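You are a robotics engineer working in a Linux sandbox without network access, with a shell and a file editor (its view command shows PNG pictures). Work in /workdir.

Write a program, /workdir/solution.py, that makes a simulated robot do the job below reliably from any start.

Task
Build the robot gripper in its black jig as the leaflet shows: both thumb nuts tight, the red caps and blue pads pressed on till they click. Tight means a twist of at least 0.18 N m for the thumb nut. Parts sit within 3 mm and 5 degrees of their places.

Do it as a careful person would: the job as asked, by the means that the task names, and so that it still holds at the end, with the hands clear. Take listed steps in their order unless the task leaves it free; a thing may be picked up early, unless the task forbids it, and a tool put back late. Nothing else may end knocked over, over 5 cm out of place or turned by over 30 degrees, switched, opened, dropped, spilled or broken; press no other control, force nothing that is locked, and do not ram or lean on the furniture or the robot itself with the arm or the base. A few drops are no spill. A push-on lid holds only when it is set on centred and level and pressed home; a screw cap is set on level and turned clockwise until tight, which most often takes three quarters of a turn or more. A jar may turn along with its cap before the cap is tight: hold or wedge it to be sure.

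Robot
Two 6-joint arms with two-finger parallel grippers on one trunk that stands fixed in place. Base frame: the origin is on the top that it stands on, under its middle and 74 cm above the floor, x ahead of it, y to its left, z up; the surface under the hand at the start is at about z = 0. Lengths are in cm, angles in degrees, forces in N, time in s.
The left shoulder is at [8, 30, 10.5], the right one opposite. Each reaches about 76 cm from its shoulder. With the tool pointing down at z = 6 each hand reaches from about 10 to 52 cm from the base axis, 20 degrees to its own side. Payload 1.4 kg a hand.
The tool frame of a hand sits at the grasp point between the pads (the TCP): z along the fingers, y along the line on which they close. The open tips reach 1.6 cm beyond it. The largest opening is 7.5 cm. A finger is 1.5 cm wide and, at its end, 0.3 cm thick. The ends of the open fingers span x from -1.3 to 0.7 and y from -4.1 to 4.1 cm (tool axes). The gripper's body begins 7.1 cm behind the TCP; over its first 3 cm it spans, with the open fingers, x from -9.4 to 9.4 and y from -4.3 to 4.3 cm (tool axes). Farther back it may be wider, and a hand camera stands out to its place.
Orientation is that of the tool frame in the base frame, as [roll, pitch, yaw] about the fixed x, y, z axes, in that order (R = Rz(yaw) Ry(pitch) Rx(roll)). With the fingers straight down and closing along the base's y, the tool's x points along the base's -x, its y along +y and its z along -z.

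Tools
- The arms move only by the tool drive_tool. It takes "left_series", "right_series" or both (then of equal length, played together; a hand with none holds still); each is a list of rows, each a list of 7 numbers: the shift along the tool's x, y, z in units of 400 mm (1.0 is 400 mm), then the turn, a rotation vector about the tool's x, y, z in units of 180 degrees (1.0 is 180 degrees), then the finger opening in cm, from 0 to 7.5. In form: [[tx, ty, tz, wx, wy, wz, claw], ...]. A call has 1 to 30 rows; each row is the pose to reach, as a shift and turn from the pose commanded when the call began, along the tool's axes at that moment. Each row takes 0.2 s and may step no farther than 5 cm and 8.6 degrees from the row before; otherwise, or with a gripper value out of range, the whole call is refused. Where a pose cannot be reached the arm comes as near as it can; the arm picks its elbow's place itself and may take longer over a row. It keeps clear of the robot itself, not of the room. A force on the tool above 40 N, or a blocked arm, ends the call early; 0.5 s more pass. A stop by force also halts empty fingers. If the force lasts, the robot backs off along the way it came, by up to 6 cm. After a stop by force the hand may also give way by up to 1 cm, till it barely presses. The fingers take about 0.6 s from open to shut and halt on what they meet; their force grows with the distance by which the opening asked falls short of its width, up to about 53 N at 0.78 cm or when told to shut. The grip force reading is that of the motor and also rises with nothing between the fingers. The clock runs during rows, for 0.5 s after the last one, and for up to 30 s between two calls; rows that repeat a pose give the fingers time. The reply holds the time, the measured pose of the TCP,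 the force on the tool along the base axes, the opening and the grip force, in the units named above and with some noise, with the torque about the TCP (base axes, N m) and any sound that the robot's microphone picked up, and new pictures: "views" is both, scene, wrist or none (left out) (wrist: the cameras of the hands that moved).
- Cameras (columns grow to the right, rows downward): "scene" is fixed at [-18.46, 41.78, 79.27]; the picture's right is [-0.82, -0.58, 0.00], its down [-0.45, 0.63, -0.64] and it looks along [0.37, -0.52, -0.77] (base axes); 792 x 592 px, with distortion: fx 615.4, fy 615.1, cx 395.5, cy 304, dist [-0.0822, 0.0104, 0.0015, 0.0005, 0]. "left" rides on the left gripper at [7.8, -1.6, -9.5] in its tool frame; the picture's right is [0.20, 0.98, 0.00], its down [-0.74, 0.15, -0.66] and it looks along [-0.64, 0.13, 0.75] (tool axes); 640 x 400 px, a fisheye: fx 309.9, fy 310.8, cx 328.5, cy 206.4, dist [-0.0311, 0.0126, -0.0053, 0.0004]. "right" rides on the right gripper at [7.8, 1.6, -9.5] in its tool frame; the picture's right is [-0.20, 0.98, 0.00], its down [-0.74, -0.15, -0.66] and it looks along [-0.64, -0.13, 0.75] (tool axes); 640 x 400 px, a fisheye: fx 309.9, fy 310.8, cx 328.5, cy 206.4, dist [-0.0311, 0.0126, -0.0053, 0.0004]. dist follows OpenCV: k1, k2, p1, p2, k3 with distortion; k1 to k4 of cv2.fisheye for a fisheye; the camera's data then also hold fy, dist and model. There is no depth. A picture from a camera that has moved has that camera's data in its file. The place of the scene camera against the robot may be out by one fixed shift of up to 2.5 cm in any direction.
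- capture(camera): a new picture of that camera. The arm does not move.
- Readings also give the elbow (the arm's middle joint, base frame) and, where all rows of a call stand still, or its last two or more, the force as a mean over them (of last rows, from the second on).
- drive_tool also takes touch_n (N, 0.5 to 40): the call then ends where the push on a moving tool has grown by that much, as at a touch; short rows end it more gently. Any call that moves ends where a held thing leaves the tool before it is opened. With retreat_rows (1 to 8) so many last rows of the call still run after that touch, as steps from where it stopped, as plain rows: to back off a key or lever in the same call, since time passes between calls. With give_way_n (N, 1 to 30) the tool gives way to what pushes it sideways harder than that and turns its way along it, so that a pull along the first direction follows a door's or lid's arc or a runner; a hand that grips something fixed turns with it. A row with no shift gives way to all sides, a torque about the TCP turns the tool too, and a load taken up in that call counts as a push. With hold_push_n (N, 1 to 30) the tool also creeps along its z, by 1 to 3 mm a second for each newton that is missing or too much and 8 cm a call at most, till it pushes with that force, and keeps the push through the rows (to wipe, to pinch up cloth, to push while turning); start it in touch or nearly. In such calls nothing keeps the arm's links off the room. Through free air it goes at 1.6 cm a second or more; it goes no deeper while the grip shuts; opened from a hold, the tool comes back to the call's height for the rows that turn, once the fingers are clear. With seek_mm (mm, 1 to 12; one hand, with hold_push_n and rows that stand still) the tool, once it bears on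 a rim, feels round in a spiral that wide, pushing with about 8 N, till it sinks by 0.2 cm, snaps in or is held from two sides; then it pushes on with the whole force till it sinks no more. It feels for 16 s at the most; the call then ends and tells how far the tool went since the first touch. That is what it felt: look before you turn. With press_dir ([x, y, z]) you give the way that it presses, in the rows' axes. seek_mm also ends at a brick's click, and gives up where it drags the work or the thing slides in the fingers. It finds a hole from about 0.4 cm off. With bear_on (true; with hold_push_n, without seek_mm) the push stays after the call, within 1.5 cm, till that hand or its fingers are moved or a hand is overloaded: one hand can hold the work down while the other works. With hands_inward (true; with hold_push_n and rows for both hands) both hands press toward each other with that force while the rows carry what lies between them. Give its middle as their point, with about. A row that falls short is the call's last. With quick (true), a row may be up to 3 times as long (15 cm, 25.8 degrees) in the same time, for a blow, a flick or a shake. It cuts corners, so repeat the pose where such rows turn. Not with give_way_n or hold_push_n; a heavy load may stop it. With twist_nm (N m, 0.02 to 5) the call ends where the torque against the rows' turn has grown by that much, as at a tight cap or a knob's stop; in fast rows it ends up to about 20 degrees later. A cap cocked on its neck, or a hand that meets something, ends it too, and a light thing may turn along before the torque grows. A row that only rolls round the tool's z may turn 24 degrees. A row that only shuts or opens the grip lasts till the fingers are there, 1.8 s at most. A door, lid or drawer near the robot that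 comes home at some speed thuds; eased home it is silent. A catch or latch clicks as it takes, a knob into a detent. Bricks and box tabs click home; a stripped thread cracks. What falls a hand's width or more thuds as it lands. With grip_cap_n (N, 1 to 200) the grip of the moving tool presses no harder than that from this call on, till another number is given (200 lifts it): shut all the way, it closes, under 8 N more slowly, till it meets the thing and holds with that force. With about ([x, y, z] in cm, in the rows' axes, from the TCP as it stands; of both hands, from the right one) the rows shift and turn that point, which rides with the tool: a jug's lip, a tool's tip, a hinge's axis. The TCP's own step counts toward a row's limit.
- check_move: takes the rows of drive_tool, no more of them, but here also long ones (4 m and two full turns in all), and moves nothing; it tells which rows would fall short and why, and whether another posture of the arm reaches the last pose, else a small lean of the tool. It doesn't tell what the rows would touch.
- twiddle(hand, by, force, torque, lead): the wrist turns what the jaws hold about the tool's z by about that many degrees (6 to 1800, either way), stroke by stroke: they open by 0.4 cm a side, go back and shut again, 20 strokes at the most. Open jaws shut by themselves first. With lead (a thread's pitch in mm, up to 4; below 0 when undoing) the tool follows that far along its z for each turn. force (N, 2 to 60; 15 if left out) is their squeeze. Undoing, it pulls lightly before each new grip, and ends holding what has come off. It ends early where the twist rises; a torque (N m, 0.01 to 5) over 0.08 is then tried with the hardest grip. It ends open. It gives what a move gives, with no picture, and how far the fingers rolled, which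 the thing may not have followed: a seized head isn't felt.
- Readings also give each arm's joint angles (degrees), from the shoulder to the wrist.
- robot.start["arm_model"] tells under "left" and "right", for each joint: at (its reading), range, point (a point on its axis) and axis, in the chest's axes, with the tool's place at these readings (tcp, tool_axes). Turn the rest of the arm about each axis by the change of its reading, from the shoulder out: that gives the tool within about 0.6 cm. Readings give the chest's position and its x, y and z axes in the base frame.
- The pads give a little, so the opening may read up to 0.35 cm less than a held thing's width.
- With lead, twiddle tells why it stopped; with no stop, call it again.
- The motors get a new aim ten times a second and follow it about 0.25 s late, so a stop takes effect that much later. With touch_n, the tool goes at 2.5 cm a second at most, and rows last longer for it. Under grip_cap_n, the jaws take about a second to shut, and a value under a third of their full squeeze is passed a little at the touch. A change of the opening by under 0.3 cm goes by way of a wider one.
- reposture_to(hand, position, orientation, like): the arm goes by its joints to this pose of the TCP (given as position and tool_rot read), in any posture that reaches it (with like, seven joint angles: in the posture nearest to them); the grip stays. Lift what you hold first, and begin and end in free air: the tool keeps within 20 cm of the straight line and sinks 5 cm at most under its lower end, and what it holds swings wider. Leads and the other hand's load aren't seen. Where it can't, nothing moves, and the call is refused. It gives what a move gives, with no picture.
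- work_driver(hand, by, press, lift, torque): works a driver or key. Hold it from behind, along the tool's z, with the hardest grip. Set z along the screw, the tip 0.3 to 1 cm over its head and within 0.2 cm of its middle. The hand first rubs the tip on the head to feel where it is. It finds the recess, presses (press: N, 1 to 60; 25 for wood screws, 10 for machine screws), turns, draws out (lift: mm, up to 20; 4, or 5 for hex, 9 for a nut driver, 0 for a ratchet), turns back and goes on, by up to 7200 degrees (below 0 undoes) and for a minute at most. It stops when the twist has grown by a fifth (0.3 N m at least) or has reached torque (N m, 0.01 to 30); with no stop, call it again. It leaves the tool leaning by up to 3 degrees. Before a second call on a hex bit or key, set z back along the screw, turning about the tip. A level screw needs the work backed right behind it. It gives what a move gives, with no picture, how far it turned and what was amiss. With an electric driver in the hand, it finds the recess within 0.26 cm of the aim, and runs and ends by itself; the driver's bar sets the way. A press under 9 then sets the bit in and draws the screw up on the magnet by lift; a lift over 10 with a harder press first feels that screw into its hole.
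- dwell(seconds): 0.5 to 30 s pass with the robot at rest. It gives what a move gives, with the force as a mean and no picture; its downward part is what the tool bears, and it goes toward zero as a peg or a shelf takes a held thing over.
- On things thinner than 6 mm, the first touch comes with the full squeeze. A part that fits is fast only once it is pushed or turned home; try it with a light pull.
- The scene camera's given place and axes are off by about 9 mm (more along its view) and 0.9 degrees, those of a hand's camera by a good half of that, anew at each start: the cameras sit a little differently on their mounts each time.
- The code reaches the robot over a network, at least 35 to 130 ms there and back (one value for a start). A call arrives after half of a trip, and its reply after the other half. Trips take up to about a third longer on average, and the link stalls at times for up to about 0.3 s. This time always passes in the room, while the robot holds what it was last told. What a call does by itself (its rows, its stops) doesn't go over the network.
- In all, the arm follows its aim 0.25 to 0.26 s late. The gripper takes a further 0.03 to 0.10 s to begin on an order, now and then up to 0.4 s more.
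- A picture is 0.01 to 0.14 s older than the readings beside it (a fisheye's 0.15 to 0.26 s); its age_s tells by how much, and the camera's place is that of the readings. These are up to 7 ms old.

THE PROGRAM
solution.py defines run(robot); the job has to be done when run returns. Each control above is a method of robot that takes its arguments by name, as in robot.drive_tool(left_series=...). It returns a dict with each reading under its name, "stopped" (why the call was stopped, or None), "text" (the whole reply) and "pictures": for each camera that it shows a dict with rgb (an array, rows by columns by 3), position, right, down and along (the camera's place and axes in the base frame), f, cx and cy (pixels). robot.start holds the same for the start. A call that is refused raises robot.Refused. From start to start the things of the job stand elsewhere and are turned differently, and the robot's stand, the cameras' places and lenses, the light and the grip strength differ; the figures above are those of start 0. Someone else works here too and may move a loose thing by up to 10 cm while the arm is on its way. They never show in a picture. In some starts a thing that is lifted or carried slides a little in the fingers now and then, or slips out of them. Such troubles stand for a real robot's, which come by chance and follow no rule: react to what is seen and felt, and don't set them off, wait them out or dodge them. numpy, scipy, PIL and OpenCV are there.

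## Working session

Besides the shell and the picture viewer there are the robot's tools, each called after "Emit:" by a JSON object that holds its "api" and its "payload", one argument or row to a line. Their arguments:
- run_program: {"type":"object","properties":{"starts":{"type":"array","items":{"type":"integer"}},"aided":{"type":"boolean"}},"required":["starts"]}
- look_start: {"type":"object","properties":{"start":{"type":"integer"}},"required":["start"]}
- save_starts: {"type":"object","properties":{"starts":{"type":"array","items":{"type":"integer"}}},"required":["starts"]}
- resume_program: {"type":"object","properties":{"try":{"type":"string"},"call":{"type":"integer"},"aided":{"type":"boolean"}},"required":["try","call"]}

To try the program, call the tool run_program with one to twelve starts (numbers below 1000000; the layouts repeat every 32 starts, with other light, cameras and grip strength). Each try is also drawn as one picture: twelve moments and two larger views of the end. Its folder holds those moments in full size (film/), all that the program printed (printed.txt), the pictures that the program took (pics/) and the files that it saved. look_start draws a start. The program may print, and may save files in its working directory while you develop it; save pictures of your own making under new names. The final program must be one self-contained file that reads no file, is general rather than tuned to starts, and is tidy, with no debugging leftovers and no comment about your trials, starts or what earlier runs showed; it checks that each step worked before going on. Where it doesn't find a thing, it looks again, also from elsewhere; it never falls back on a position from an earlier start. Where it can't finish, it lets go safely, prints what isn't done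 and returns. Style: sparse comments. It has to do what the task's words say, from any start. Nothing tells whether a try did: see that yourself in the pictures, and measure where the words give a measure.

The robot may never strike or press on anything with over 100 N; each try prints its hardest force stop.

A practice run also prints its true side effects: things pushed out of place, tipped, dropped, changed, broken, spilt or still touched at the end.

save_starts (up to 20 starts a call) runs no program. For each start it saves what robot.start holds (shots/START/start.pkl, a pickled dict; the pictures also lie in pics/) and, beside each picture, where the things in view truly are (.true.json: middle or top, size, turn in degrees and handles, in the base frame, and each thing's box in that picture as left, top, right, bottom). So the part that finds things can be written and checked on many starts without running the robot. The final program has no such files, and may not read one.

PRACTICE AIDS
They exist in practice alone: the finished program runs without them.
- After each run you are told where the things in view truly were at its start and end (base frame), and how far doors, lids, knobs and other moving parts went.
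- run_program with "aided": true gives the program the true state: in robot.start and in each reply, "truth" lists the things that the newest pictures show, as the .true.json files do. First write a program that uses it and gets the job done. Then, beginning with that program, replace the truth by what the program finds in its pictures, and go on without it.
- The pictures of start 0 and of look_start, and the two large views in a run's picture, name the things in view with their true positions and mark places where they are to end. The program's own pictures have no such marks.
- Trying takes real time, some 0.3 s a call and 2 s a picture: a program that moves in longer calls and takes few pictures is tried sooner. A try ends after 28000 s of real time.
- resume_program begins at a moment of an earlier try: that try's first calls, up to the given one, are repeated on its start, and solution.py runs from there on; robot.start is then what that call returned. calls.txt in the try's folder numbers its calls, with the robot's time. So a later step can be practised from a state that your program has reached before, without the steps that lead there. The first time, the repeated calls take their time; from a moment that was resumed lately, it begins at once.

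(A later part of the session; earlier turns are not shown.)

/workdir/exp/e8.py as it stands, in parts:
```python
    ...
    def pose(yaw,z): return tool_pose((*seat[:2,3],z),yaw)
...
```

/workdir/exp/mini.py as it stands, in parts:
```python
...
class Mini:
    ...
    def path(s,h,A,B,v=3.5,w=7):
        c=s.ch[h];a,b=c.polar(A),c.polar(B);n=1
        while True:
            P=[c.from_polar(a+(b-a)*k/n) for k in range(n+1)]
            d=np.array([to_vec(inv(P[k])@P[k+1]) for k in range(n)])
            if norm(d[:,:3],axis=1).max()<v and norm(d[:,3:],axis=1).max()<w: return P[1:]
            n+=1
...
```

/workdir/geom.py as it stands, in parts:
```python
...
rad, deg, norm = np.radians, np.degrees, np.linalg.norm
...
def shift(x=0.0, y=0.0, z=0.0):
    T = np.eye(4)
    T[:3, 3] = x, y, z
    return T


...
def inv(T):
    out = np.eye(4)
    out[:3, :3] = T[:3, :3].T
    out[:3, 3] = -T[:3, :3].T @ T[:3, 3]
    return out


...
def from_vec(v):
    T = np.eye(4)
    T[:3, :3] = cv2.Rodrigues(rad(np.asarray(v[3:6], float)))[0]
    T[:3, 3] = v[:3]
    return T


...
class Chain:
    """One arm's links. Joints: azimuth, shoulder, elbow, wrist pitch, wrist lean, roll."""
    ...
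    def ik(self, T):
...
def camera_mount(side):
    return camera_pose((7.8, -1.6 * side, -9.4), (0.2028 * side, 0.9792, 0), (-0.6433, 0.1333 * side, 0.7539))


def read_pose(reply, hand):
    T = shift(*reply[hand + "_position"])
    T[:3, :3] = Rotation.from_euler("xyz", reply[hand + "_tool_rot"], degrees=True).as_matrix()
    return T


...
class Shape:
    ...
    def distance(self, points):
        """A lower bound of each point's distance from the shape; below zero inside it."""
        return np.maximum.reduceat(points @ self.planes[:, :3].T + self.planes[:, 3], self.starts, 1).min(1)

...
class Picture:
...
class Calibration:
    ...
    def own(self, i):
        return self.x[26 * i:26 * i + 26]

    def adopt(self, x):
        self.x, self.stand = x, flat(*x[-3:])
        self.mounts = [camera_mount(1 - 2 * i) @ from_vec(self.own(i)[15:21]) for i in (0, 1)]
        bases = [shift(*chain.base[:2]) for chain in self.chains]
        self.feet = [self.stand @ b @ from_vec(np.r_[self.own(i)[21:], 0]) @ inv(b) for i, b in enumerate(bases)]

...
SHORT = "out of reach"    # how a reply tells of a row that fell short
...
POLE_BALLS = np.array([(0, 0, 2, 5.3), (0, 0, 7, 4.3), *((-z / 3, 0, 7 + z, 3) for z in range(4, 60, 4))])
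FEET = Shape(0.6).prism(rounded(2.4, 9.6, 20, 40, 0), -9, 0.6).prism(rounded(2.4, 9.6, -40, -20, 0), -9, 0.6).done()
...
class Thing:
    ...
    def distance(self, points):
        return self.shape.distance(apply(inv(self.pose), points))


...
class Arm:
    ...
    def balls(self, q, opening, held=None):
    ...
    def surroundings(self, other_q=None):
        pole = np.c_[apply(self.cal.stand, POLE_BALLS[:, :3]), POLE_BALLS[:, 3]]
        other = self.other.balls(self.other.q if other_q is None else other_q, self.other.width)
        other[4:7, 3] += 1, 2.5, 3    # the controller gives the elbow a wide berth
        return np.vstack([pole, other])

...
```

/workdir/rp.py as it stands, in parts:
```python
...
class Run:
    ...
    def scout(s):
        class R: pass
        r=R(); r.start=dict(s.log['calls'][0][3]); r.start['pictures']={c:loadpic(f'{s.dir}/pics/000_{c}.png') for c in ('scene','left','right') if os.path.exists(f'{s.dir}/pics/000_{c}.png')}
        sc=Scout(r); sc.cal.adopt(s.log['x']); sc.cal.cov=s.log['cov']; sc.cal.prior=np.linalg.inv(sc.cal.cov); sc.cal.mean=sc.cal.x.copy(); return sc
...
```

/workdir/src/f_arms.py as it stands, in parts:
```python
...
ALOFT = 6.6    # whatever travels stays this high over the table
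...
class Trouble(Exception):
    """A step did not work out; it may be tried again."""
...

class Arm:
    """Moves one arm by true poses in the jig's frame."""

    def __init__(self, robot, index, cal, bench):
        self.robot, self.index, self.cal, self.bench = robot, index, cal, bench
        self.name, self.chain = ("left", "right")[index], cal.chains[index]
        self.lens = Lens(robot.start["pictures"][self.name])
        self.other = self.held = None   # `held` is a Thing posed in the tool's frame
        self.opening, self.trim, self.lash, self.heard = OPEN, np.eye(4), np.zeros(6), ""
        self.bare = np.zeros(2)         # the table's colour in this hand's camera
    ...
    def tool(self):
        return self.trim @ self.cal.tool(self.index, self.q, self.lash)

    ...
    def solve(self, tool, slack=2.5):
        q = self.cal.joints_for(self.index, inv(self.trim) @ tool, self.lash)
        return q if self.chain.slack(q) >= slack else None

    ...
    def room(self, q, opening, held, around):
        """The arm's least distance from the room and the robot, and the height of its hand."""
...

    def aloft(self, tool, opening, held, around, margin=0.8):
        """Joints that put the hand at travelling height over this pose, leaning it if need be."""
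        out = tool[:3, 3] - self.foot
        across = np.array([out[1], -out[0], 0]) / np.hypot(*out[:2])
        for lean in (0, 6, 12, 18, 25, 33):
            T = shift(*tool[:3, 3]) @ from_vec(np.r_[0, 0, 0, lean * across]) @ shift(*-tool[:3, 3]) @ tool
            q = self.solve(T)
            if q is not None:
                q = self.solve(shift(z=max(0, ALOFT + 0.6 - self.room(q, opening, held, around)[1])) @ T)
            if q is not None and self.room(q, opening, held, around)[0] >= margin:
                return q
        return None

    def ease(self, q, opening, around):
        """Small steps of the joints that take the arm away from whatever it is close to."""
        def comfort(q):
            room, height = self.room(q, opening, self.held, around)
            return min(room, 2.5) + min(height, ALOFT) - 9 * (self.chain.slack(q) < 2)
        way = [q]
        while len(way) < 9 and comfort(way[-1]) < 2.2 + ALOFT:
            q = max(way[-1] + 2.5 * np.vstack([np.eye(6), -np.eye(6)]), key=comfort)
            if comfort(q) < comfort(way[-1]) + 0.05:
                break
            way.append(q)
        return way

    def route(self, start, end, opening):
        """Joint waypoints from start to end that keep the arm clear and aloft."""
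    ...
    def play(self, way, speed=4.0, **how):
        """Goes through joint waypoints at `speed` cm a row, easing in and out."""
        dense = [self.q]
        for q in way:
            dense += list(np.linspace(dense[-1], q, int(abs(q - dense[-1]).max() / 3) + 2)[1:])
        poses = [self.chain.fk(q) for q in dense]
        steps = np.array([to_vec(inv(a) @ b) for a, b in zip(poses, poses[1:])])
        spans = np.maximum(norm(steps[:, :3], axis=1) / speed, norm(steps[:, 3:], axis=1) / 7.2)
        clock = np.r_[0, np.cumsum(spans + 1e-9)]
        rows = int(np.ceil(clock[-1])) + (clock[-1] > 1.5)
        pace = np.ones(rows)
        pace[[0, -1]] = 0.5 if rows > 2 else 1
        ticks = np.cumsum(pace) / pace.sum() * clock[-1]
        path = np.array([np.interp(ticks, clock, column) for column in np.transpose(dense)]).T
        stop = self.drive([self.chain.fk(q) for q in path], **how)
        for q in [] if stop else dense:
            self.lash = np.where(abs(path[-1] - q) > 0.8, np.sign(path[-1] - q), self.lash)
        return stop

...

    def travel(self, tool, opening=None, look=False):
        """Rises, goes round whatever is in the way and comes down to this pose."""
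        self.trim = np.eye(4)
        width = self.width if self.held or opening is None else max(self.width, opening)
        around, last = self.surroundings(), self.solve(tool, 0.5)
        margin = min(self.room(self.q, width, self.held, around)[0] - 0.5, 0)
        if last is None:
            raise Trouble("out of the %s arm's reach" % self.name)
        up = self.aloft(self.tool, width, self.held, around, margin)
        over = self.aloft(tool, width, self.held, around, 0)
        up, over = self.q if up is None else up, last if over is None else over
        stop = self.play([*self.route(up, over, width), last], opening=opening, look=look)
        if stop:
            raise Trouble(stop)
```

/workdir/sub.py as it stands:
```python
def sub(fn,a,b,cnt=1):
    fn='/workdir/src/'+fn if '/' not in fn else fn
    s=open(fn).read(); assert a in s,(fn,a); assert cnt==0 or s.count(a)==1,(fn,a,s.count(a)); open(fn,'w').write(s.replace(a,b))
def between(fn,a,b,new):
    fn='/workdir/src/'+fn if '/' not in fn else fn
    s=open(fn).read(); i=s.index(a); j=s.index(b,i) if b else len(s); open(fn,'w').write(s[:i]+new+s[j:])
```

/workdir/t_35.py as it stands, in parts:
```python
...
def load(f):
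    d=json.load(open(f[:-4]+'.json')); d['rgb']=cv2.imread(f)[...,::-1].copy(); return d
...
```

```bash
cd /workdir; grep -n -A3 "^cover" runs/035_start*/dbg.txt | cut -c1-260; grep -c "out of reach" runs/03[1235]_*/dbg.txt | grep -v ":0"; cat rp.py; python - <<'E'
from t_35 import *
np.set_printoptions(precision=1,suppress=True,linewidth=200)
c=Chain(1)
for n in (380,390,392,393,394,395,402,408,413,434,435,445,456,460):
    p=Picture(load('runs/034_start426/pics/%03d_left.png'%n)); T=p.given@inv(camera_mount(1)); print(n,T[:3,3],c.ik(T))
E
sed -n 366,443p runs/034_start426/calls.txt | tr '\n' ';' | sed 's/ s drive_tool//g'
```

```text
runs/035_start426/dbg.txt:17:cover left p-8 r0 s18 w7.2 [-46.   4.]
runs/035_start426/dbg.txt-18-   [stop out of reach] TROUBLE out of reach
runs/035_start426/dbg.txt:19:cover left p22 r0 s18 w7.2 [-46.   4.] seen 0.71 0.78 touch -0.06 width 4.92
runs/035_start426/dbg.txt-20-  put down cover [-35.  15.]
runs/035_start426/dbg.txt-21-   [stop out of reach]
runs/035_start426/dbg.txt-22-  put down cover [-38.   9.]
--
runs/035_start426/dbg.txt:29:cover left p0 r0 s0 w6.3 [-38.  12.] seen 0.71 0.80 touch -0.04 width 4.96 held 0.77 0.77 [ 0.08 -0.04 -0.04] jig 0.80 creep [-0.01 -0.    0.08] 4/0.0 [ 0.02  0.02 -0.04]  jig 0.79 check 0.77 0.72 186 [0.01 0.06 0.34]  @379
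runs/035_start426/dbg.txt-30-nut left p0 r0 s0 w3.8 [  1. -20.] seen 0.68 0.76 touch -0.04 width 2.40 held 0.80 0.81 [-0.02 -0.03 -0.39] jig 0.85 creep [ 0.   -0.02  0.04] 4/0.0 [ 0.05 -0.02 -0.01]  jig 0.85 check 0.75 0.77 51 [ 0.03 -0.02  0.01]  @400
runs/035_start426/dbg.txt-31-tighten left 205.0 jig 0.80 205 410 615 820 1025 1230 1435 1640 1845 2050
runs/035_start426/dbg.txt-32-   [stop stopped in row 21 (left hand): the torque grew by the amount asked; the commanded pose is now the measured one] 2255 nip [0.17 0.17 0.22 0.32 0.35 0.43 0.44]  2460 jig 0.84 twist 0.43 height -0.06 0.75 0.48 @471
--
runs/035_start458/dbg.txt:18:cover left p22 r0 s18 w7.2 [-46.   4.] seen 0.73 0.81 touch 0.03 width 4.95
runs/035_start458/dbg.txt-19-  put down cover [-38.  15.] held 0.80 0.80 [-0.23  0.   -0.89] left [-0.1  -0.17  0.14 -0.26  0.11  0.11]
runs/035_start458/dbg.txt:20:cover left p0 r0 s0 w6.3 [-38.  15.] seen 0.70 0.78 touch -0.01 width 4.96 held 0.78 0.78 [ 0.09 -0.1  -0.13] jig 0.80 creep [-0.04  0.02  0.02] 4/0.0 [-0.05  0.03 -0.04]  jig 0.79 check 0.77 0.72 187 [-0.07  0.05  0.09]  @360
runs/035_start458/dbg.txt-21-nut left p0 r0 s0 w3.8 [  1. -20.] seen 0.69 0.78 touch -0.06 width 2.40 held 0.79 0.80 [-0.04 -0.05 -0.4 ] jig 0.84 creep [0.11 0.08 0.2 ] creep [-0.12  0.04  0.13] creep [-0.   -0.02  0.22] 4/0.0 [0.04 0.02 0.  ]  jig 0.85 check 
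runs/035_start458/dbg.txt-22-tighten left 205.0 jig 0.81 205 410 615 820 1025 1230 1435 1640 1845 2050
runs/035_start458/dbg.txt-23-   [stop stopped in row 20 (left hand): the torque grew by the amount asked; the commanded pose is now the measured one] 2255 nip [0.1  0.2  0.26 0.26 0.32 0.32 0.38 0.55 0.55]  2460 jig 0.85 twist 0.55 height -0.09 0.79 0.53 @465
--
runs/035_start490/dbg.txt:17:cover left p-8 r0 s18 w7.2 [-47.   5.]
runs/035_start490/dbg.txt-18-   [stop out of reach] TROUBLE out of reach
runs/035_start490/dbg.txt:19:cover left p22 r0 s18 w7.2 [-47.   5.] seen 0.70 0.78 touch 0.03 width 4.93
runs/035_start490/dbg.txt-20-  put down cover [-41.  15.] held 0.77 0.77 [ 0.11 -0.04  0.01] left [-0.04  0.1   0.08  0.08  0.09  0.25]
runs/035_start490/dbg.txt:21:cover left p0 r0 s0 w6.3 [-41.  15.] seen 0.72 0.80 touch -0.01 width 4.96 held 0.76 0.76 [ 0.09 -0.02 -0.06] jig 0.80 creep [ 0.01 -0.04  0.13] 4/0.0 [-0.02 -0.01 -0.03]  jig 0.79 check 0.74 0.75 181 [-0.02  0.02 -0.16]  @369
runs/035_start490/dbg.txt-22-nut left p0 r0 s0 w3.8 [  1. -20.] seen 0.69 0.78 touch 0.01 width 2.41 held 0.78 0.79 [ 0.02  0.01 -0.2 ] jig 0.80 creep [ 0.03 -0.   -0.  ] 4/0.0 [-0.01  0.01  0.05]  jig 0.79 check 0.72 0.74 51 [0.02 0.02 0.03]  @396
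runs/035_start490/dbg.txt-23-tighten left 205.0 jig 0.79 205 410 615 820 1025 1230 1435 1640 1845 2050
runs/035_start490/dbg.txt-24-   [stop stopped in row 20 (left hand): the torque grew by the amount asked; the commanded pose is now the measured one] 2255 nip [0.14 0.12 0.17 0.21 0.28 0.33 0.38 0.39 0.47 0.49]  2460 jig 0.84 twist 0.47 height -0.05 0.73 0.49 
runs/031_start320/dbg.txt:1
runs/031_start325/dbg.txt:1
runs/031_start330/dbg.txt:6
runs/031_start331/dbg.txt:5
runs/032_start332/dbg.txt:1
runs/032_start338/dbg.txt:1
runs/033_start406/dbg.txt:1
runs/035_start426/dbg.txt:6
runs/035_start490/dbg.txt:1
from geom import *
import pickle,json,glob,os,time,sys
from collections import Counter
np.set_printoptions(precision=2,suppress=True,linewidth=200)
def loadpic(fn):
    d=json.load(open(fn[:-4]+'.json')); d['rgb']=cv2.imread(fn)[:,:,::-1].copy(); return d
class Run:
    def __init__(s,name):
        s.dir=name if os.path.isdir(name) else sorted(glob.glob(f'/workdir/runs/{name}'))[-1]
        s.log=pickle.load(open(s.dir+'/log.pkl','rb'))
        files=sorted((f for f in glob.glob(s.dir+'/pics/*.png') if not os.path.basename(f).startswith('000')),key=lambda f:int(os.path.basename(f).split('_')[0]))
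        s.files={}
        tags=[]
        for n,name,kw,r,t in s.log['calls']:
            if name=='capture': tags.append((n,kw['camera']))
            elif kw.get('views')=='wrist': tags+= [(n,h) for h in ('left','right') if h+'_series' in kw]
        files=files[len(files)-len(tags):]
        s.files=dict(zip(tags,files)); s.calls={c[0]:c for c in s.log['calls']}
    def pic(s,tag): return loadpic(s.files[tag])
    def scout(s):
        class R: pass
        r=R(); r.start=dict(s.log['calls'][0][3]); r.start['pictures']={c:loadpic(f'{s.dir}/pics/000_{c}.png') for c in ('scene','left','right') if os.path.exists(f'{s.dir}/pics/000_{c}.png')}
        sc=Scout(r); sc.cal.adopt(s.log['x']); sc.cal.cov=s.log['cov']; sc.cal.prior=np.linalg.inv(sc.cal.cov); sc.cal.mean=sc.cal.x.copy(); return sc
    def view(s,sc,k):
        tag,state,width,x,held=s.log['views'][k]
        arm=sc.arms[state[0]]; rep=dict(s.calls[tag[0]][3]); rep['pictures']={tag[1]:s.pic(tag)}
        arm.note(rep); arm.other.note(rep); arm.lash=state[2]; arm.held=held and Thing(*held)
        v=View(arm); v.tag=tag; return v
def sheet(ims,cols,fn='v/a.png'):
    H=max(i.shape[0] for i in ims);W=max(i.shape[1] for i in ims)
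    ims=[cv2.copyMakeBorder(np.ascontiguousarray(i),0,H-i.shape[0],0,W-i.shape[1],0) for i in ims]
    while len(ims)%cols: ims.append(np.zeros_like(ims[0]))
    cv2.imwrite(fn,np.vstack([np.hstack(ims[i:i+cols]) for i in range(0,len(ims),cols)])[:,:,::-1])
import geom
Thing.__setstate__=lambda t,d:(t.__dict__.update(d),setattr(t,'shape',SHAPES[t.kind])) and None
class _U(pickle.Unpickler):
    def persistent_load(s,n): return getattr(geom,n,None) or geom.Scout
def cks(name):
    d=sorted(glob.glob(f'/workdir/runs/{name}'))[-1]
    return sorted(glob.glob(d+'/ck_*.pkl'),key=lambda f:int(f.split('_')[-1][:-4]))
def ck(name,k=0): return _U(open(cks(name)[k],'rb')).load()
WANTED=["palm","left finger","right finger","rack","cover"]+["link"]*4+["nut","pad"]*2+["cap"]*4
_ck0=ck
def ck(name,k=0):
    s=_ck0(name,k); b=s.bench
    if not hasattr(b,'upset'):
        b.upset,b.dropped=set(),False
        for t in b.loose: t.racked=t.kind=='pin'
    return s
Arm.bare=np.zeros(2)
_ck1=ck
def ck(name,k=0):
    s=_ck1(name,k); s.bench.leaflet.shape=SHAPES['leaflet']; return s
380 [20.9 27.1  9. ] [-15.5  -7.3 122.   74.9   1.4 -10.9]
390 [20.8 27.2  7.6] [-15.   -6.1 124.4  72.2   0.8 -11.1]
392 [-10.6   3.5   7.3] [-127.6   15.2   99.1   64.8   -0.7  -47.3]
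393 [-10.6   3.5   7.3] [-127.6   15.2   99.1   64.9   -0.7  -47.3]
394 [-10.6   3.5   7.3] [-127.6   15.2   99.1   64.9   -0.7  -47.3]
395 [-10.6   3.5   7.3] [-127.6   15.2   99.1   64.9   -0.7  -47.3]
402 [-10.6   3.5   7.2] [-127.6   15.2   99.1   64.8   -0.7  -47.3]
408 [-10.6   3.5   7.2] [-127.6   15.2   99.1   64.8   -0.7  -47.3]
413 [-10.6   3.5   7.2] [-127.6   15.2   99.1   64.8   -0.7  -47.3]
434 [-10.5   3.5   7.2] [-127.6   15.3   99.2   64.8   -0.7  -47.4]
435 [-10.5   3.5   7.2] [-127.6   15.3   99.2   64.8   -0.7  -47.4]
445 [-10.5   3.5   7.2] [-127.6   15.3   99.2   64.8   -0.7  -47.4]
456 [-10.5   3.5   7.1] [-127.5   15.3   99.2   64.8   -0.7  -47.4]
460 [-10.5   3.5   7.1] [-127.5   15.3   99.2   64.8   -0.7  -47.4]
366 591.0;367 592.2;368 593.7;369 595.8;370 597.6;371 599.2;372 600.3;373 601.1;374 602.7;375 603.8;376 605.1;377 606.2;378 607.3;379 608.8;380 610.2;381 611.2;382 612.1;383 613.0;384 615.2;385 616.3;386 617.3;387 618.5;388 619.9;389 621.6;390 622.8;391 624.2;392 625.6;393 626.4;394 628.1;395 629.4;396 631.2;397 632.5;398 633.6;399 635.3;400 636.4;401 637.5;402 639.3;403 640.1;404 641.6;405 642.9;406 644.8;407 647.8;408 649.4;409 650.6;410 652.1;411 653.7;412 654.5;413 656.0;414 657.5;415 658.8;416 660.7;417 662.0;418 663.2;419 665.9;420 667.6;421 669.5;422 670.3;423 672.1;424 674.0;425 675.6;426 677.4;427 679.4;428 682.3;429 683.7;430 685.4;431 687.1;432 687.9;433 689.5;434 691.5;435 692.6;436 694.9;437 696.8;438 698.9;439 702.4;440 705.2;441 707.6;442 708.4;443 709.2;
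```

```bash
cd /workdir && cat > t_36.py <<'E'
from rp import *
np.set_printoptions(precision=1)
for name in ('035_start426','035_start490','031_start330','031_start331'):
    r=Run(name); prev=None
    for n,nm,kw,rep,t in r.log['calls']:
        if nm=='drive_tool' and SHORT in rep['text']:
            h='left' if 'left_series' in kw else 'right'; c=Chain(1 if h=='left' else -1)
            T0=read_pose(prev,h); rows=kw[h+'_series']; T1=T0@from_vec(np.array(rows[-1][:6])*(40,40,40,180,180,180))
            print(name,n,h,len(rows),'from',c.ik(T0),'want',c.ik(T1),'got',c.ik(read_pose(rep,h)),'dt %.1f'%(rep['time']-prev['time']))
            print('    ',[l[:230] for l in rep['text'].splitlines() if SHORT in l])
        if nm=='drive_tool': prev=rep
E
python t_36.py
```

```text
035_start426 328 left 8 from [-131.9  -12.3  110.7   69.1    0.8  -50.1] want [-128.2   21.3   94.3   70.1    4.6  -46.4] got [-128.6   18.    94.5   70.8    5.3  -45.8] dt 1.8
     ["left hand out of reach, approached as far as the arm can: row 6 (row 6: the arm would meet the robot's body; short by 1.8 cm and 3.0 degrees)"]
035_start426 348 left 14 from [-124.6    6.4  112.5   46.9  -17.6  -47.8] want [-149.5  -13.7  130.6   55.9  -21.6  -70.6] got [-124.    -6.7  116.    44.   -18.7  -47.9] dt 1.1
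     ["left hand out of reach, approached as far as the arm can: row 3 (row 3: the arm would meet the robot's body; short by 2.2 cm and 5.0 degrees)"]
035_start426 349 left 9 from [-124.    -6.7  116.    44.   -18.7  -47.9] want [-133.5   -9.7  127.8   49.8  -19.4  -55.9] got [-123.9   -6.7  116.1   43.8  -18.6  -47.8] dt 1.2
     ["left hand out of reach, approached as far as the arm can: row 1 (row 1: the arm would meet the robot's body; short by 1.6 cm and 0.0 degrees)"]
035_start426 350 left 13 from [-123.9   -6.7  116.1   43.8  -18.6  -47.8] want [-140.7   -7.   124.9   58.9  -22.8  -81.7] got [-124.1   -6.7  116.    44.   -18.6  -47.8] dt 1.0
     ["left hand out of reach, approached as far as the arm can: row 1 (row 1: the arm would meet the robot's body; short by 1.5 cm and 0.0 degrees)"]
035_start426 351 left 14 from [-124.1   -6.7  116.    44.   -18.6  -47.8] want [-140.8   -5.9  123.9   62.4  -23.   -91.1] got [-124.    -6.6  115.9   44.1  -18.6  -47.8] dt 1.0
     ["left hand out of reach, approached as far as the arm can: row 1 (row 1: the arm would meet the robot's body; short by 1.6 cm and 0.0 degrees)"]
035_start490 329 left 10 from [-134.9   -3.3  108.7   81.5   15.3  -29.2] want [-127.9   21.9   93.8   70.3    4.7  -45.9] got [-128.7   17.2   94.6   71.     5.3  -45.7] dt 2.0
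     ["left hand out of reach, approached as far as the arm can: row 7 (row 7: the arm would meet the robot's body; short by 0.4 cm and 1.0 degrees)"]
031_start330 324 left 2 from [-129.1   21.5   95.2   70.3    5.1  -45.9] want [-127.7   22.    98.1   66.     4.5  -46.9] got [-128.3   22.    97.1   67.2    4.9  -46.5] dt 1.8
     ["left hand out of reach, approached as far as the arm can: row 2 (row 2: the arm would meet the robot's body; short by 0.7 cm and 0.0 degrees)"]
031_start330 325 left 1 from [-128.3   22.    97.1   67.2    4.9  -46.5] want [-127.7   22.    98.2   66.     4.5  -46.9] got [-128.2   22.    97.2   67.3    4.9  -46.5] dt 0.8
     ["left hand out of reach, approached as far as the arm can: row 1 (row 1: the arm would meet the robot's body; short by 0.6 cm and 1.0 degrees)"]
031_start330 326 left 1 from [-128.2   22.    97.2   67.3    4.9  -46.5] want [-127.7   22.    98.2   66.     4.5  -46.9] got [-128.2   22.    97.2   67.3    4.9  -46.5] dt 0.8
     ["left hand out of reach, approached as far as the arm can: row 1 (row 1: the arm would meet the robot's body; short by 0.5 cm and 1.0 degrees)"]
031_start330 327 left 1 from [-128.2   22.    97.2   67.3    4.9  -46.5] want [-127.7   22.    98.2   66.     4.5  -46.9] got [-128.2   22.    97.2   67.3    4.9  -46.5] dt 0.8
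     ["left hand out of reach, approached as far as the arm can: row 1 (row 1: the arm would meet the robot's body; short by 0.5 cm and 1.0 degrees)"]
031_start330 328 left 1 from [-128.2   22.    97.2   67.3    4.9  -46.5] want [-127.7   22.    98.2   66.     4.5  -46.9] got [-128.2   22.    97.2   67.3    4.9  -46.5] dt 0.8
     ["left hand out of reach, approached as far as the arm can: row 1 (row 1: the arm would meet the robot's body; short by 0.5 cm and 1.0 degrees)"]
031_start330 329 left 1 from [-128.2   22.    97.2   67.3    4.9  -46.5] want [-127.7   22.    98.2   66.     4.5  -46.9] got [-128.2   22.    97.2   67.3    4.9  -46.5] dt 0.8
     ["left hand out of reach, approached as far as the arm can: row 1 (row 1: the arm would meet the robot's body; short by 0.5 cm and 1.0 degrees)"]
031_start331 305 right 2 from [93.1 45.7 57.6 70.9  2.1 11. ] want [93.1 45.7 61.3 67.1  2.3 11.1] got [93.  45.6 60.5 68.2  2.  11. ] dt 0.9
     ["right hand out of reach, approached as far as the arm can: row 2 (row 2: the arm would meet the robot's body; short by 0.5 cm and 0.0 degrees)"]
031_start331 306 right 1 from [93.  45.6 60.5 68.2  2.  11. ] want [93.1 45.7 61.3 67.3  2.  11. ] got [93.1 45.6 60.5 68.1  2.  11. ] dt 0.8
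     ["right hand out of reach, approached as far as the arm can: row 1 (row 1: the arm would meet the robot's body; short by 0.3 cm and 0.0 degrees)"]
031_start331 307 right 5 from [93.1 45.6 60.5 68.1  2.  11. ] want [93.1 45.6 60.5 68.1  2.  11. ] got [93.1 45.6 60.5 68.1  2.  11. ] dt 0.7
     ["right hand out of reach, approached as far as the arm can: row 1 (row 1: the arm would meet the robot's body; short by 0.0 cm and 0.0 degrees)"]
031_start331 315 right 5 from [93.  45.5 61.5 67.1  2.4 11.2] want [93.  45.5 61.5 67.1  2.4 11.2] got [93.  45.5 61.5 67.1  2.4 11.2] dt 0.7
     ["right hand out of reach, approached as far as the arm can: row 1 (row 1: the arm would meet the robot's body; short by 0.0 cm and 0.0 degrees)"]
031_start331 320 right 1 from [93.2 45.5 60.5 67.8  2.3 11.1] want [93.2 45.7 60.7 67.8  2.2 11.1] got [93.2 45.5 60.4 67.9  2.2 11.1] dt 0.7
     ["right hand out of reach, approached as far as the arm can: row 1 (row 1: the arm would meet the robot's body; short by 0.3 cm and 0.0 degrees)"]
```

```bash
cd /workdir && cat > t_37.py <<'E'
from rp import *
np.set_printoptions(precision=1)
import re
out=[]
for d in sorted(glob.glob('runs/0[23]*_start*')):
    if not os.path.exists(d+'/log.pkl') or int(d[5:8])<20: continue
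    L=pickle.load(open(d+'/log.pkl','rb')); prev=None
    for n,nm,kw,rep,t in L['calls']:
        if nm!='drive_tool': continue
        h='left' if 'left_series' in kw else 'right'; c=Chain(1 if h=='left' else -1)
        if prev is not None:
            q=c.ik(read_pose(rep,h)); oh='right' if h=='left' else 'left'; qo=Chain(-1 if h=='left' else 1).ik(read_pose(rep,oh))
            why=re.findall(r'row \d+: ([^;]*);',rep['text']) if SHORT in rep['text'] else []
            if why: out.append((d[5:],n,h,q,qo,rep[h+'_grip_width'],why[0]))
            elif not rep['stopped']:
                T0=read_pose(prev,h)
                for row in kw[h+'_series'][::2]:
                    qq=c.ik(T0@from_vec(np.array(row[:6])*(40,40,40,180,180,180)))
                    if qq is not None: out.append((d[5:],n,h,qq,qo,min(row[6],rep[h+'_grip_width']) if row[6]>0 else rep[h+'_grip_width'],''))
        prev=rep
pickle.dump(out,open('shorts.pkl','wb')); print(len(out),Counter(o[-1] for o in out))
E
python t_37.py; cat t_orc3.py | head -50
```

```text
187397 Counter({'': 187263, 'the arm would meet the other arm': 55, "the arm would meet the robot's body": 53, 'joint 4 at its end (1 is at the shoulder)': 19, "the arm can't take that pose from this posture": 4, 'joint 6 at its end (1 is at the shoulder)': 3})
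import io,contextlib
with contextlib.redirect_stdout(io.StringIO()): from t_orc2 import *
for h in (2,3,4,5):
  P=Shape(0.6).prism(rounded(-3.6, 3.6, -10, 10, 0), -5, h).done(); v=[];w=[]
  for i,way,oq,k,why,t in res:
    if k and k>8 and 'body' in why:
        f=lambda q:min((P.distance((b:=s.arms[i].balls(q,OPEN)[13:])[:,:3]-(6,y,0))-b[:,3]).min() for y in (30,-30))
        g=gaps(i,way[k-1],oq); m=min(v[0] for v in g.values())
        if m>1.0: v.append(min(f(way[k-1]),m))
        w.append(f(way[k-2]))
  print(h,np.sort(v)[::2],'passed',np.sort(w)[:40:4])
```

```bash
cd /workdir && cat > t_38.py <<'E'
from rp import *
np.set_printoptions(precision=1)
out=pickle.load(open('shorts.pkl','rb'))
class R: pass
r=Run('035_start426'); s=r.scout(); s.cal.adopt(np.zeros(55))
def gap(o):
    a=s.arms[o[2]=='right']; b=a.balls(o[3],o[5]); D=cdist(b[2:,:3],POLE_BALLS[:,:3])-b[2:,3:]-POLE_BALLS[:,3]
    i,j=np.unravel_index(D.argmin(),D.shape); hand=b[13:]
    feet=(FEET.distance(hand[:,:3]-(0,0,4.2))-hand[:,3]).min(); own=(cdist(hand[:,:3],b[:7,:3])-hand[:,3:]-b[:7,3]).min()
    return D.min(),i+2,j,b[i+2,:3],feet,own
last=None
for o in out:
    if 'body' in o[-1] and (o[0],o[3].round(-1).tobytes())!=last:
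        last=o[0],o[3].round(-1).tobytes(); g=gap(o); print(o[0],o[1],o[2],o[3],'w %.1f pole %.1f ball %d/%d'%(o[5],*g[:3]),g[3],'feet %.1f own %.1f'%g[4:])
ok=[o for o in out if not o[-1] and abs(o[3][0])>60 and o[3][0]*(1 if o[2]=='right' else -1)>0]
print(len(ok)); G=[(gap(o),o) for o in ok[::2]]; G.sort(key=lambda x:x[0][0]); seen=set()
for g,o in G[:400]:
    if (o[0],g[1]) not in seen and len(seen)<22: seen.add((o[0],g[1])); print('ok',o[0],o[1],o[2],o[3],'w %.1f pole %.1f ball %d/%d'%(o[5],*g[:3]),g[3])
E
python t_38.py
```

```text
020_start235 362 right [92.4 36.9 76.5 52.6  4.5 11.9] w 6.3 pole 0.8 ball 15/1 [ 5.2  3.5 10.9] feet 1.9 own 17.9
024_start7 395 right [-24.5 -27.1 143.7  65.6   1.8  51.2] w 4.7 pole 18.2 ball 6/7 [ -3.1 -25.8  34. ] feet 3.0 own 0.9
024_start7 402 right [-25.  -26.9 143.9  65.5   2.1  51.5] w 4.7 pole 18.1 ball 6/7 [ -3.  -25.8  34. ] feet 2.9 own 0.8
024_start7 410 right [-44.2 -21.9 134.7  79.5   8.6  56.6] w 3.9 pole 17.9 ball 6/7 [  0.4 -24.5  35. ] feet 2.0 own 0.8
025_start263 339 right [-26.2 -26.9 143.3  66.1   3.4  52.6] w 4.7 pole 18.0 ball 6/7 [ -2.9 -25.6  34. ] feet 2.9 own 0.8
025_start267 357 right [93.5 45.5 61.1 67.4  2.1 11. ] w 6.3 pole 2.0 ball 15/1 [ 4.5  4.5 12.7] feet 1.8 own 13.7
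027_start12 144 right [ 42.2 -30.  138.1  72.5   0.4  63.2] w 2.9 pole 15.8 ball 25/1 [ 12.2 -16.7  13.3] feet 4.2 own 2.5
029_start10 411 left [-128.5   17.9   94.9   70.6    5.3  -45.9] w 7.2 pole -0.7 ball 16/5 [-7.7  3.6 21. ] feet 11.7 own 14.0
029_start10 799 left [  0.1 -23.  145.9  69.6  10.6 -45. ] w 1.4 pole 22.5 ball 6/7 [-2.3 30.  34.8] feet 2.4 own -0.0
031_start320 35 right [ 83.7  40.6  73.9  65.4   3.7 -42. ] w 6.3 pole 1.4 ball 15/2 [-0.3  6.4 12.8] feet 1.4 own 17.7
031_start330 324 left [-128.3   22.    97.1   67.2    4.9  -46.5] w 7.2 pole -0.3 ball 16/4 [-8.1  3.  17.9] feet 11.7 own 14.8
031_start331 305 right [93.  45.6 60.5 68.2  2.  11. ] w 6.3 pole 2.3 ball 15/1 [ 4.8  4.5 12.9] feet 2.0 own 13.5
032_start338 682 right [-32.  -16.5 143.7  67.7   1.1  46.5] w 3.0 pole 20.7 ball 6/7 [  1.3 -27.1  35.8] feet 0.9 own 0.8
035_start426 328 left [-128.6   18.    94.5   70.8    5.3  -45.8] w 7.3 pole -0.8 ball 16/5 [-7.8  3.6 21.1] feet 11.8 own 14.0
035_start426 348 left [-124.    -6.7  116.    44.   -18.7  -47.9] w 4.9 pole -1.3 ball 12/7 [-11.    4.9  30.7] feet 9.7 own 15.3
035_start490 329 left [-128.7   17.2   94.6   71.     5.3  -45.7] w 7.3 pole -0.8 ball 16/5 [-7.8  3.8 21.4] feet 11.7 own 13.9
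19978
ok 035_start426 352 left [-124.6   -6.9  112.5   47.8  -18.6  -47.8] w 4.9 pole -1.0 ball 12/8 [-11.2   5.1  32.3]
ok 029_start10 412 left [-129.5   17.4   92.4   73.7    5.3  -46. ] w 7.2 pole -0.7 ball 16/5 [-8.2  3.9 22.4]
ok 035_start426 329 left [-124.6    5.7  113.1   46.8  -17.4  -47.5] w 7.2 pole -0.6 ball 11/7 [-10.5   6.1  30.2]
ok 035_start458 318 left [-124.8    5.3  108.9   52.1  -16.8  -47. ] w 7.2 pole -0.6 ball 11/7 [-10.7   6.   32.2]
ok 035_start490 331 left [-125.1    6.1  112.6   46.5  -17.3  -47.3] w 7.2 pole -0.5 ball 11/7 [-10.8   6.1  30.2]
ok 029_start10 414 left [-124.9    6.4  114.2   45.   -17.6  -47.2] w 7.2 pole -0.4 ball 11/7 [-10.6   6.1  29.4]
ok 031_start330 339 left [-129.1   19.6   93.4   72.1    5.   -45.9] w 5.0 pole -0.4 ball 16/5 [-8.3  3.4 20.8]
ok 031_start330 336 left [-127.3   23.   101.4   61.9    4.4  -47.8] w 5.0 pole -0.2 ball 15/3 [-1.9  4.9 14. ]
ok 028_start4 42 right [ 95.4  19.7 108.8  83.8 -31.6  -6.9] w 2.8 pole -0.1 ball 13/3 [ 3.2 -0.3 18.5]
ok 035_start458 332 left [-125.2    3.3  111.    49.8  -16.8  -46.8] w 5.0 pole -0.1 ball 12/7 [-13.5   2.4  27.6]
ok 028_start1 271 right [ 84.6  -3.8 147.  -13.7 -14.9 -15.8] w 2.9 pole 0.4 ball 15/0 [ 5.  -6.3  2.1]
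ok 020_start235 365 right [92.4 36.9 76.4 53.   4.4 11.8] w 5.0 pole 0.8 ball 15/1 [ 5.2  3.4 11. ]
ok 028_start0 53 right [130.6  14.5 107.6  67.   -8.   51.4] w 2.9 pole 0.9 ball 16/4 [-6.3 -5.9 18.3]
ok 031_start330 323 left [-130.7    8.1  102.8   74.8    6.1  -23.7] w 7.2 pole 1.0 ball 11/8 [-14.1   6.7  33.5]
ok 028_start1 245 right [ 73.6  12.  115.9  61.7   9.6 -98. ] w 1.9 pole 1.0 ball 42/0 [ 6.3 -2.9  2.6]
ok 029_start10 410 left [-131.1    5.   100.3   69.9    3.8  -35.5] w 7.2 pole 1.1 ball 28/4 [-9.   2.3 18.3]
ok 029_start10 412 left [-135.7    7.6   71.3   60.6   -2.7  -30.1] w 7.2 pole 1.2 ball 12/11 [-19.3   5.3  45.3]
ok 020_start231 61 left [-90.4  34.1  80.6  52.2  -2.2 -10.1] w 6.3 pole 1.2 ball 15/1 [ 6.2 -2.1 11.2]
ok 035_start490 330 left [-134.6   -0.1   89.9   38.7  -11.   -37.1] w 7.2 pole 1.3 ball 12/10 [-17.6   6.1  42.4]
ok 030_start3 160 left [-91.8   5.1 135.3 -20.2  45.5 -65.2] w 7.5 pole 1.3 ball 13/3 [ 5.  -1.  18.1]
ok 031_start330 15 right [144.3  -1.5  84.1  79.6 -22.6 -59. ] w 7.5 pole 1.4 ball 34/7 [-10.4  -5.4  31.4]
ok 025_start267 351 right [98.2 42.6 46.3 83.4  1.2  9.7] w 6.3 pole 1.5 ball 15/4 [ 1.7  2.9 21. ]
```

```bash
cd /workdir && cat > t_39.py <<'E'
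from rp import *
np.set_printoptions(precision=1)
for name in ('035_start426','035_start490','031_start330','029_start10'):
    r=Run(name); s=r.scout(); a=s.arms[0]; print(name,s.cal.own(0)[:6],s.cal.own(0)[21:],s.cal.x[-3:])
    a.other.q=np.array([30,4,82,80,0,0.]) if 0 else a.other.q
    for q in ([-128.6,18.,94.5,70.8,5.3,-45.8],[-128.2,21.3,94.3,70.1,4.6,-46.4],[-127.7,22,98.2,66,4.5,-46.9],[-124,-6.7,116,44,-18.7,-47.9],[-127.6,15.2,99.1,64.8,-0.7,-47.3]):
        b=a.balls(np.array(q),7.2)[2:]; P=a.surroundings()[:len(POLE_BALLS)]; D=cdist(b[:,:3],P[:,:3])-b[:,3:]-P[:,3]; print('  ',q,'%.1f'%D.min(),np.unravel_index(D.argmin(),D.shape)[0]+2,end='')
    print()
E
python t_39.py; sed -n 17,29p runs/035_start426/dbg.txt | cut -c1-200
```

```text
035_start426 [-1.3  0.3  1.  -2.1  0.2  1. ] [-0.1  0.2 -0.2 -0.1 -1.1] [-39.   -8.5 -43.8]
   [-128.6, 18.0, 94.5, 70.8, 5.3, -45.8] 0.8 16   [-128.2, 21.3, 94.3, 70.1, 4.6, -46.4] 0.5 15   [-127.7, 22, 98.2, 66, 4.5, -46.9] 0.3 15   [-124, -6.7, 116, 44, -18.7, -47.9] -0.0 12   [-127.6, 15.2, 99.1, 64.8, -0.7, -47.3] 0.7 16
035_start490 [-1.1  0.3  0.7 -2.2  0.2  1.1] [-0.   0.1 -0.1 -0.1 -1.1] [-39.1  -8.3 -44. ]
   [-128.6, 18.0, 94.5, 70.8, 5.3, -45.8] 0.6 16   [-128.2, 21.3, 94.3, 70.1, 4.6, -46.4] 0.4 15   [-127.7, 22, 98.2, 66, 4.5, -46.9] 0.1 15   [-124, -6.7, 116, 44, -18.7, -47.9] -0.2 12   [-127.6, 15.2, 99.1, 64.8, -0.7, -47.3] 0.6 16
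031_start330 [-1.2  0.3  0.7 -2.   0.2  1.1] [-0.1  0.1 -0.2 -0.1 -1.1] [-39.   -8.4 -43.9]
   [-128.6, 18.0, 94.5, 70.8, 5.3, -45.8] 0.7 16   [-128.2, 21.3, 94.3, 70.1, 4.6, -46.4] 0.5 15   [-127.7, 22, 98.2, 66, 4.5, -46.9] 0.2 15   [-124, -6.7, 116, 44, -18.7, -47.9] -0.2 12   [-127.6, 15.2, 99.1, 64.8, -0.7, -47.3] 0.6 16
029_start10 [-1.3  0.4  0.5 -2.4  0.2  1. ] [-0.   0.2 -0.  -0.1 -1.1] [-39.1  -8.5 -43.8]
   [-128.6, 18.0, 94.5, 70.8, 5.3, -45.8] 0.6 16   [-128.2, 21.3, 94.3, 70.1, 4.6, -46.4] 0.3 15   [-127.7, 22, 98.2, 66, 4.5, -46.9] 0.1 15   [-124, -6.7, 116, 44, -18.7, -47.9] -0.2 12   [-127.6, 15.2, 99.1, 64.8, -0.7, -47.3] 0.7 16
cover left p-8 r0 s18 w7.2 [-46.   4.]
   [stop out of reach] TROUBLE out of reach
cover left p22 r0 s18 w7.2 [-46.   4.] seen 0.71 0.78 touch -0.06 width 4.92
  put down cover [-35.  15.]
   [stop out of reach]
  put down cover [-38.   9.]
   [stop out of reach]
  put down cover [-38.  12.]
   [stop out of reach]
  put down cover [-38.  12.]
   [stop out of reach]
  put down cover [-38.  12.] held 0.80 0.80 [-0.21  0.03 -0.09] left [ 0.03  0.04  0.04 -0.07  0.08  0.21] TROUBLE out of reach
cover left p0 r0 s0 w6.3 [-38.  12.] seen 0.71 0.80 touch -0.04 width 4.96 held 0.77 0.77 [ 0.08 -0.04 -0.04] jig 0.80 creep [-0.01 -0.    0.08] 4/0.0 [ 0.02  0.02 -0.04]  jig 0.79 check 0.77 0.72 186
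```

```bash
cd /workdir && python - <<'E'
from sub import *
between('f_arms.py','    def travel(self',None,'''    def retrace(self, way, opening):
        """Goes back along the way on which it was stopped, to where it has room again."""
        steps, around = fine_steps(way), self.surroundings()
        steps = steps[np.argmin(norm(steps - self.q, axis=1))::-1][1:]
        roomy = [k for k, q in enumerate(steps) if k and self.room(q, opening, self.held, around)[0] > 2]
        if len(steps):
            self.play(steps[:min(roomy, default=len(steps)) + 1], 2.0)

    def travel(self, tool, opening=None, look=False):
        """Rises, goes round whatever is in the way and comes down to this pose."""
        self.trim = np.eye(4)
        width = self.width if self.held or opening is None else max(self.width, opening)
        around, last = self.surroundings(), self.solve(tool, 0.5)
        if last is None:
            raise Trouble("out of the %s arm's reach" % self.name)
        up, over = (self.aloft(T, q, width, around) for T, q in ((self.tool, self.q), (tool, last)))
        way = [self.q, *self.route(up, over, width), last]
        stop = self.play(way[1:], opening=opening, look=look)
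        if stop == SHORT:
            self.retrace(way, width)
        if stop:
            raise Trouble(stop)
''')
between('f_arms.py','    def aloft(self','    def ease(self','''    def aloft(self, tool, low, opening, around):
        """Joints that put the hand at travelling height over this pose, leaning it if need be; else `low` itself."""
        out, margin = tool[:3, 3] - self.foot, min(self.room(low, opening, self.held, around)[0] - 0.1, 1.2)
        across = np.array([out[1], -out[0], 0]) / np.hypot(*out[:2])
        for lean in (0, 6, 12, 18, 25, 33):
            T = shift(*tool[:3, 3]) @ from_vec(np.r_[0, 0, 0, lean * across]) @ shift(*-tool[:3, 3]) @ tool
            q = self.solve(T)
            if q is not None:
                q = self.solve(shift(z=max(0, ALOFT + 0.6 - self.room(q, opening, self.held, around)[1])) @ T)
            if q is not None and self.room(q, opening, self.held, around)[0] >= margin:
                return q
        return low

''')
sub('f_arms.py','''        dense = [self.q]
        for q in way:
            dense += list(np.linspace(dense[-1], q, int(abs(q - dense[-1]).max() / 3) + 2)[1:])
''','''        dense = fine_steps([self.q, *way])
''')
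sub('f_arms.py','''class Arm:
''','''def fine_steps(way):
    return np.vstack([way[0], *(np.linspace(a, b, int(abs(b - a).max() / 3) + 2)[1:] for a, b in zip(way, way[1:]))])


class Arm:
''')
E
grep -n "aloft" src/*.py; cat dry.py | head -70; cat fake.py | head -40
```

```text
src/f_arms.py:194:    def aloft(self, tool, low, opening, around):
src/f_arms.py:221:        """Joint waypoints from start to end that keep the arm clear and aloft."""
src/f_arms.py:353:        up, over = (self.aloft(T, q, width, around) for T, q in ((self.tool, self.q), (tool, last)))
# planning dry run on stored maps: perfect arm, perfect sight
import os; os.environ['OPENBLAS_NUM_THREADS']='1'
from t_why import *
import geom, io, contextlib, traceback
geom.checkpoint=lambda *a:None
class Rob:
    class Refused(Exception): pass
    def __init__(s,b):
        s.b=b; s.rows=s.calls=s.pics=0; s.state={'stopped':None,'text':'','time':0}
        for a in b.arms: s.set(a.name,a.reading,a.width)
        s.start=s.state; s.next_width=None
    def set(s,h,T,w): s.state={**s.state,h+'_position':list(T[:3,3]),h+'_tool_rot':list(Rotation.from_matrix(T[:3,:3]).as_euler('xyz',degrees=True)),h+'_grip_width':w,h+'_torque':[0,0,.4],'stopped':None}
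    def drive_tool(s,views=None,**kw):
        s.calls+=1; s.pics+=views=='wrist'
        for h in ('left','right'):
            if h+'_series' in kw:
                R=np.array(kw[h+'_series']);s.rows+=len(R);P=[np.eye(4)]+[from_vec(r[:6]*(40,40,40,180,180,180)) for r in R]
                d=np.array([to_vec(inv(a)@b) for a,b in zip(P,P[1:])]);assert norm(d[:,:3],axis=1).max()<5 and norm(d[:,3:],axis=1).max()<8.6,d
                T=read_pose(s.state,h)@P[-1]
                if 'hold_push_n' in kw: T=T@shift(*np.array(kw['press_dir'])*s.sink)
                s.set(h,T,R[-1,6] or s.next_width)
        if 'twist_nm' in kw: return {**s.state,'stopped':'twist'}
        return s.state
class V:
    def __init__(s,arm): s.arm=arm
    def find_parts(s): pass
    def find_fallen(s,*a): pass
geom.View=V
class Dry(Builder):
    def sight(s,view,thing): return thing
    def feel_held(s,view,m=0): s.robot.sink=0; return 0
    def sight_jig(s,view,o=()): pass
    def inspect(s,view,thing): return True
    def take_hold(s,arm,grasp,thing,tool): s.robot.next_width=grasp.width; s.robot.sink=.45; super().take_hold(arm,grasp,thing,tool)
    def put_down(s,*a): s.relays+=1; super().put_down(*a)
    def push_home(s,arm,tool):
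        s.robot.sink=arm.tool[2,3]-tool[2,3]; arm.press(4); return True
    def tighten(s,n):
        nut=s.part('nut',n); hands=[NutHand(a,nut) for a in s.arms]; s.spans+=[[int(h.first-h.last) for h in hands]]
        hand=max(hands,key=lambda h:min(h.first-h.last,150)-40*h.arm.resting); arm=hand.arm
        s.park(arm.other); arm.travel(hand.at(hand.first-30,1.4),hand.WIDE); s.robot.next_width=2.5; hand.screw_down(); arm.rise(2.5)
if __name__=='__main__':
  for n in map(int,sys.argv[1:]):
    s=load(n); s.__class__=Dry; s.tried=Counter(); s.robot=Rob(s); s.relays=0; s.spans=[]
    for a in s.arms: a.robot=s.robot; a.heard=''
    steps=leaflet_steps(); t=time.process_time(); f=io.StringIO()
    try:
        with contextlib.redirect_stdout(f): s.build(steps); s.stand_back()
    except Exception: print(traceback.format_exc()[-600:])
    txt=f.getvalue(); open('v/dry%d.txt'%n,'w').write(txt)
    print(n,'left',steps[:1],'relays',s.relays,'spans',s.spans,'calls',s.robot.calls,'rows',s.robot.rows,'cpu %.0f'%(time.process_time()-t),[l.split('TROUBLE')[1][:50] for l in txt.splitlines() if 'TROUBLE' in l][:4],flush=True)
from geom import *
import pickle,time,json
np.set_printoptions(precision=2,suppress=True,linewidth=200)
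class Fake:
    """kinematics only"""
    class Refused(Exception): pass
    def __init__(s,n):
        s.start=pickle.load(open(f'/workdir/shots/{n}/start.pkl','rb'));s.state=dict(s.start);s.rows=0
    def drive_tool(s,views=None,**kw):
        for h in ('left','right'):
            if h+'_series' in kw:
                R=np.array(kw[h+'_series']);s.rows+=len(R);P=[np.eye(4)]+[from_vec(r[:6]*(40,40,40,180,180,180)) for r in R]
                d=np.array([to_vec(inv(a)@b) for a,b in zip(P,P[1:])]);assert norm(d[:,:3],axis=1).max()<5 and norm(d[:,3:],axis=1).max()<8.6,d
                T=read_pose(s.state,h)@P[-1];s.state={**s.state,h+'_position':list(T[:3,3]),h+'_tool_rot':list(Rotation.from_matrix(T[:3,:3]).as_euler('xyz',degrees=True)),h+'_grip_width':R[-1,6]}
        return s.state
```

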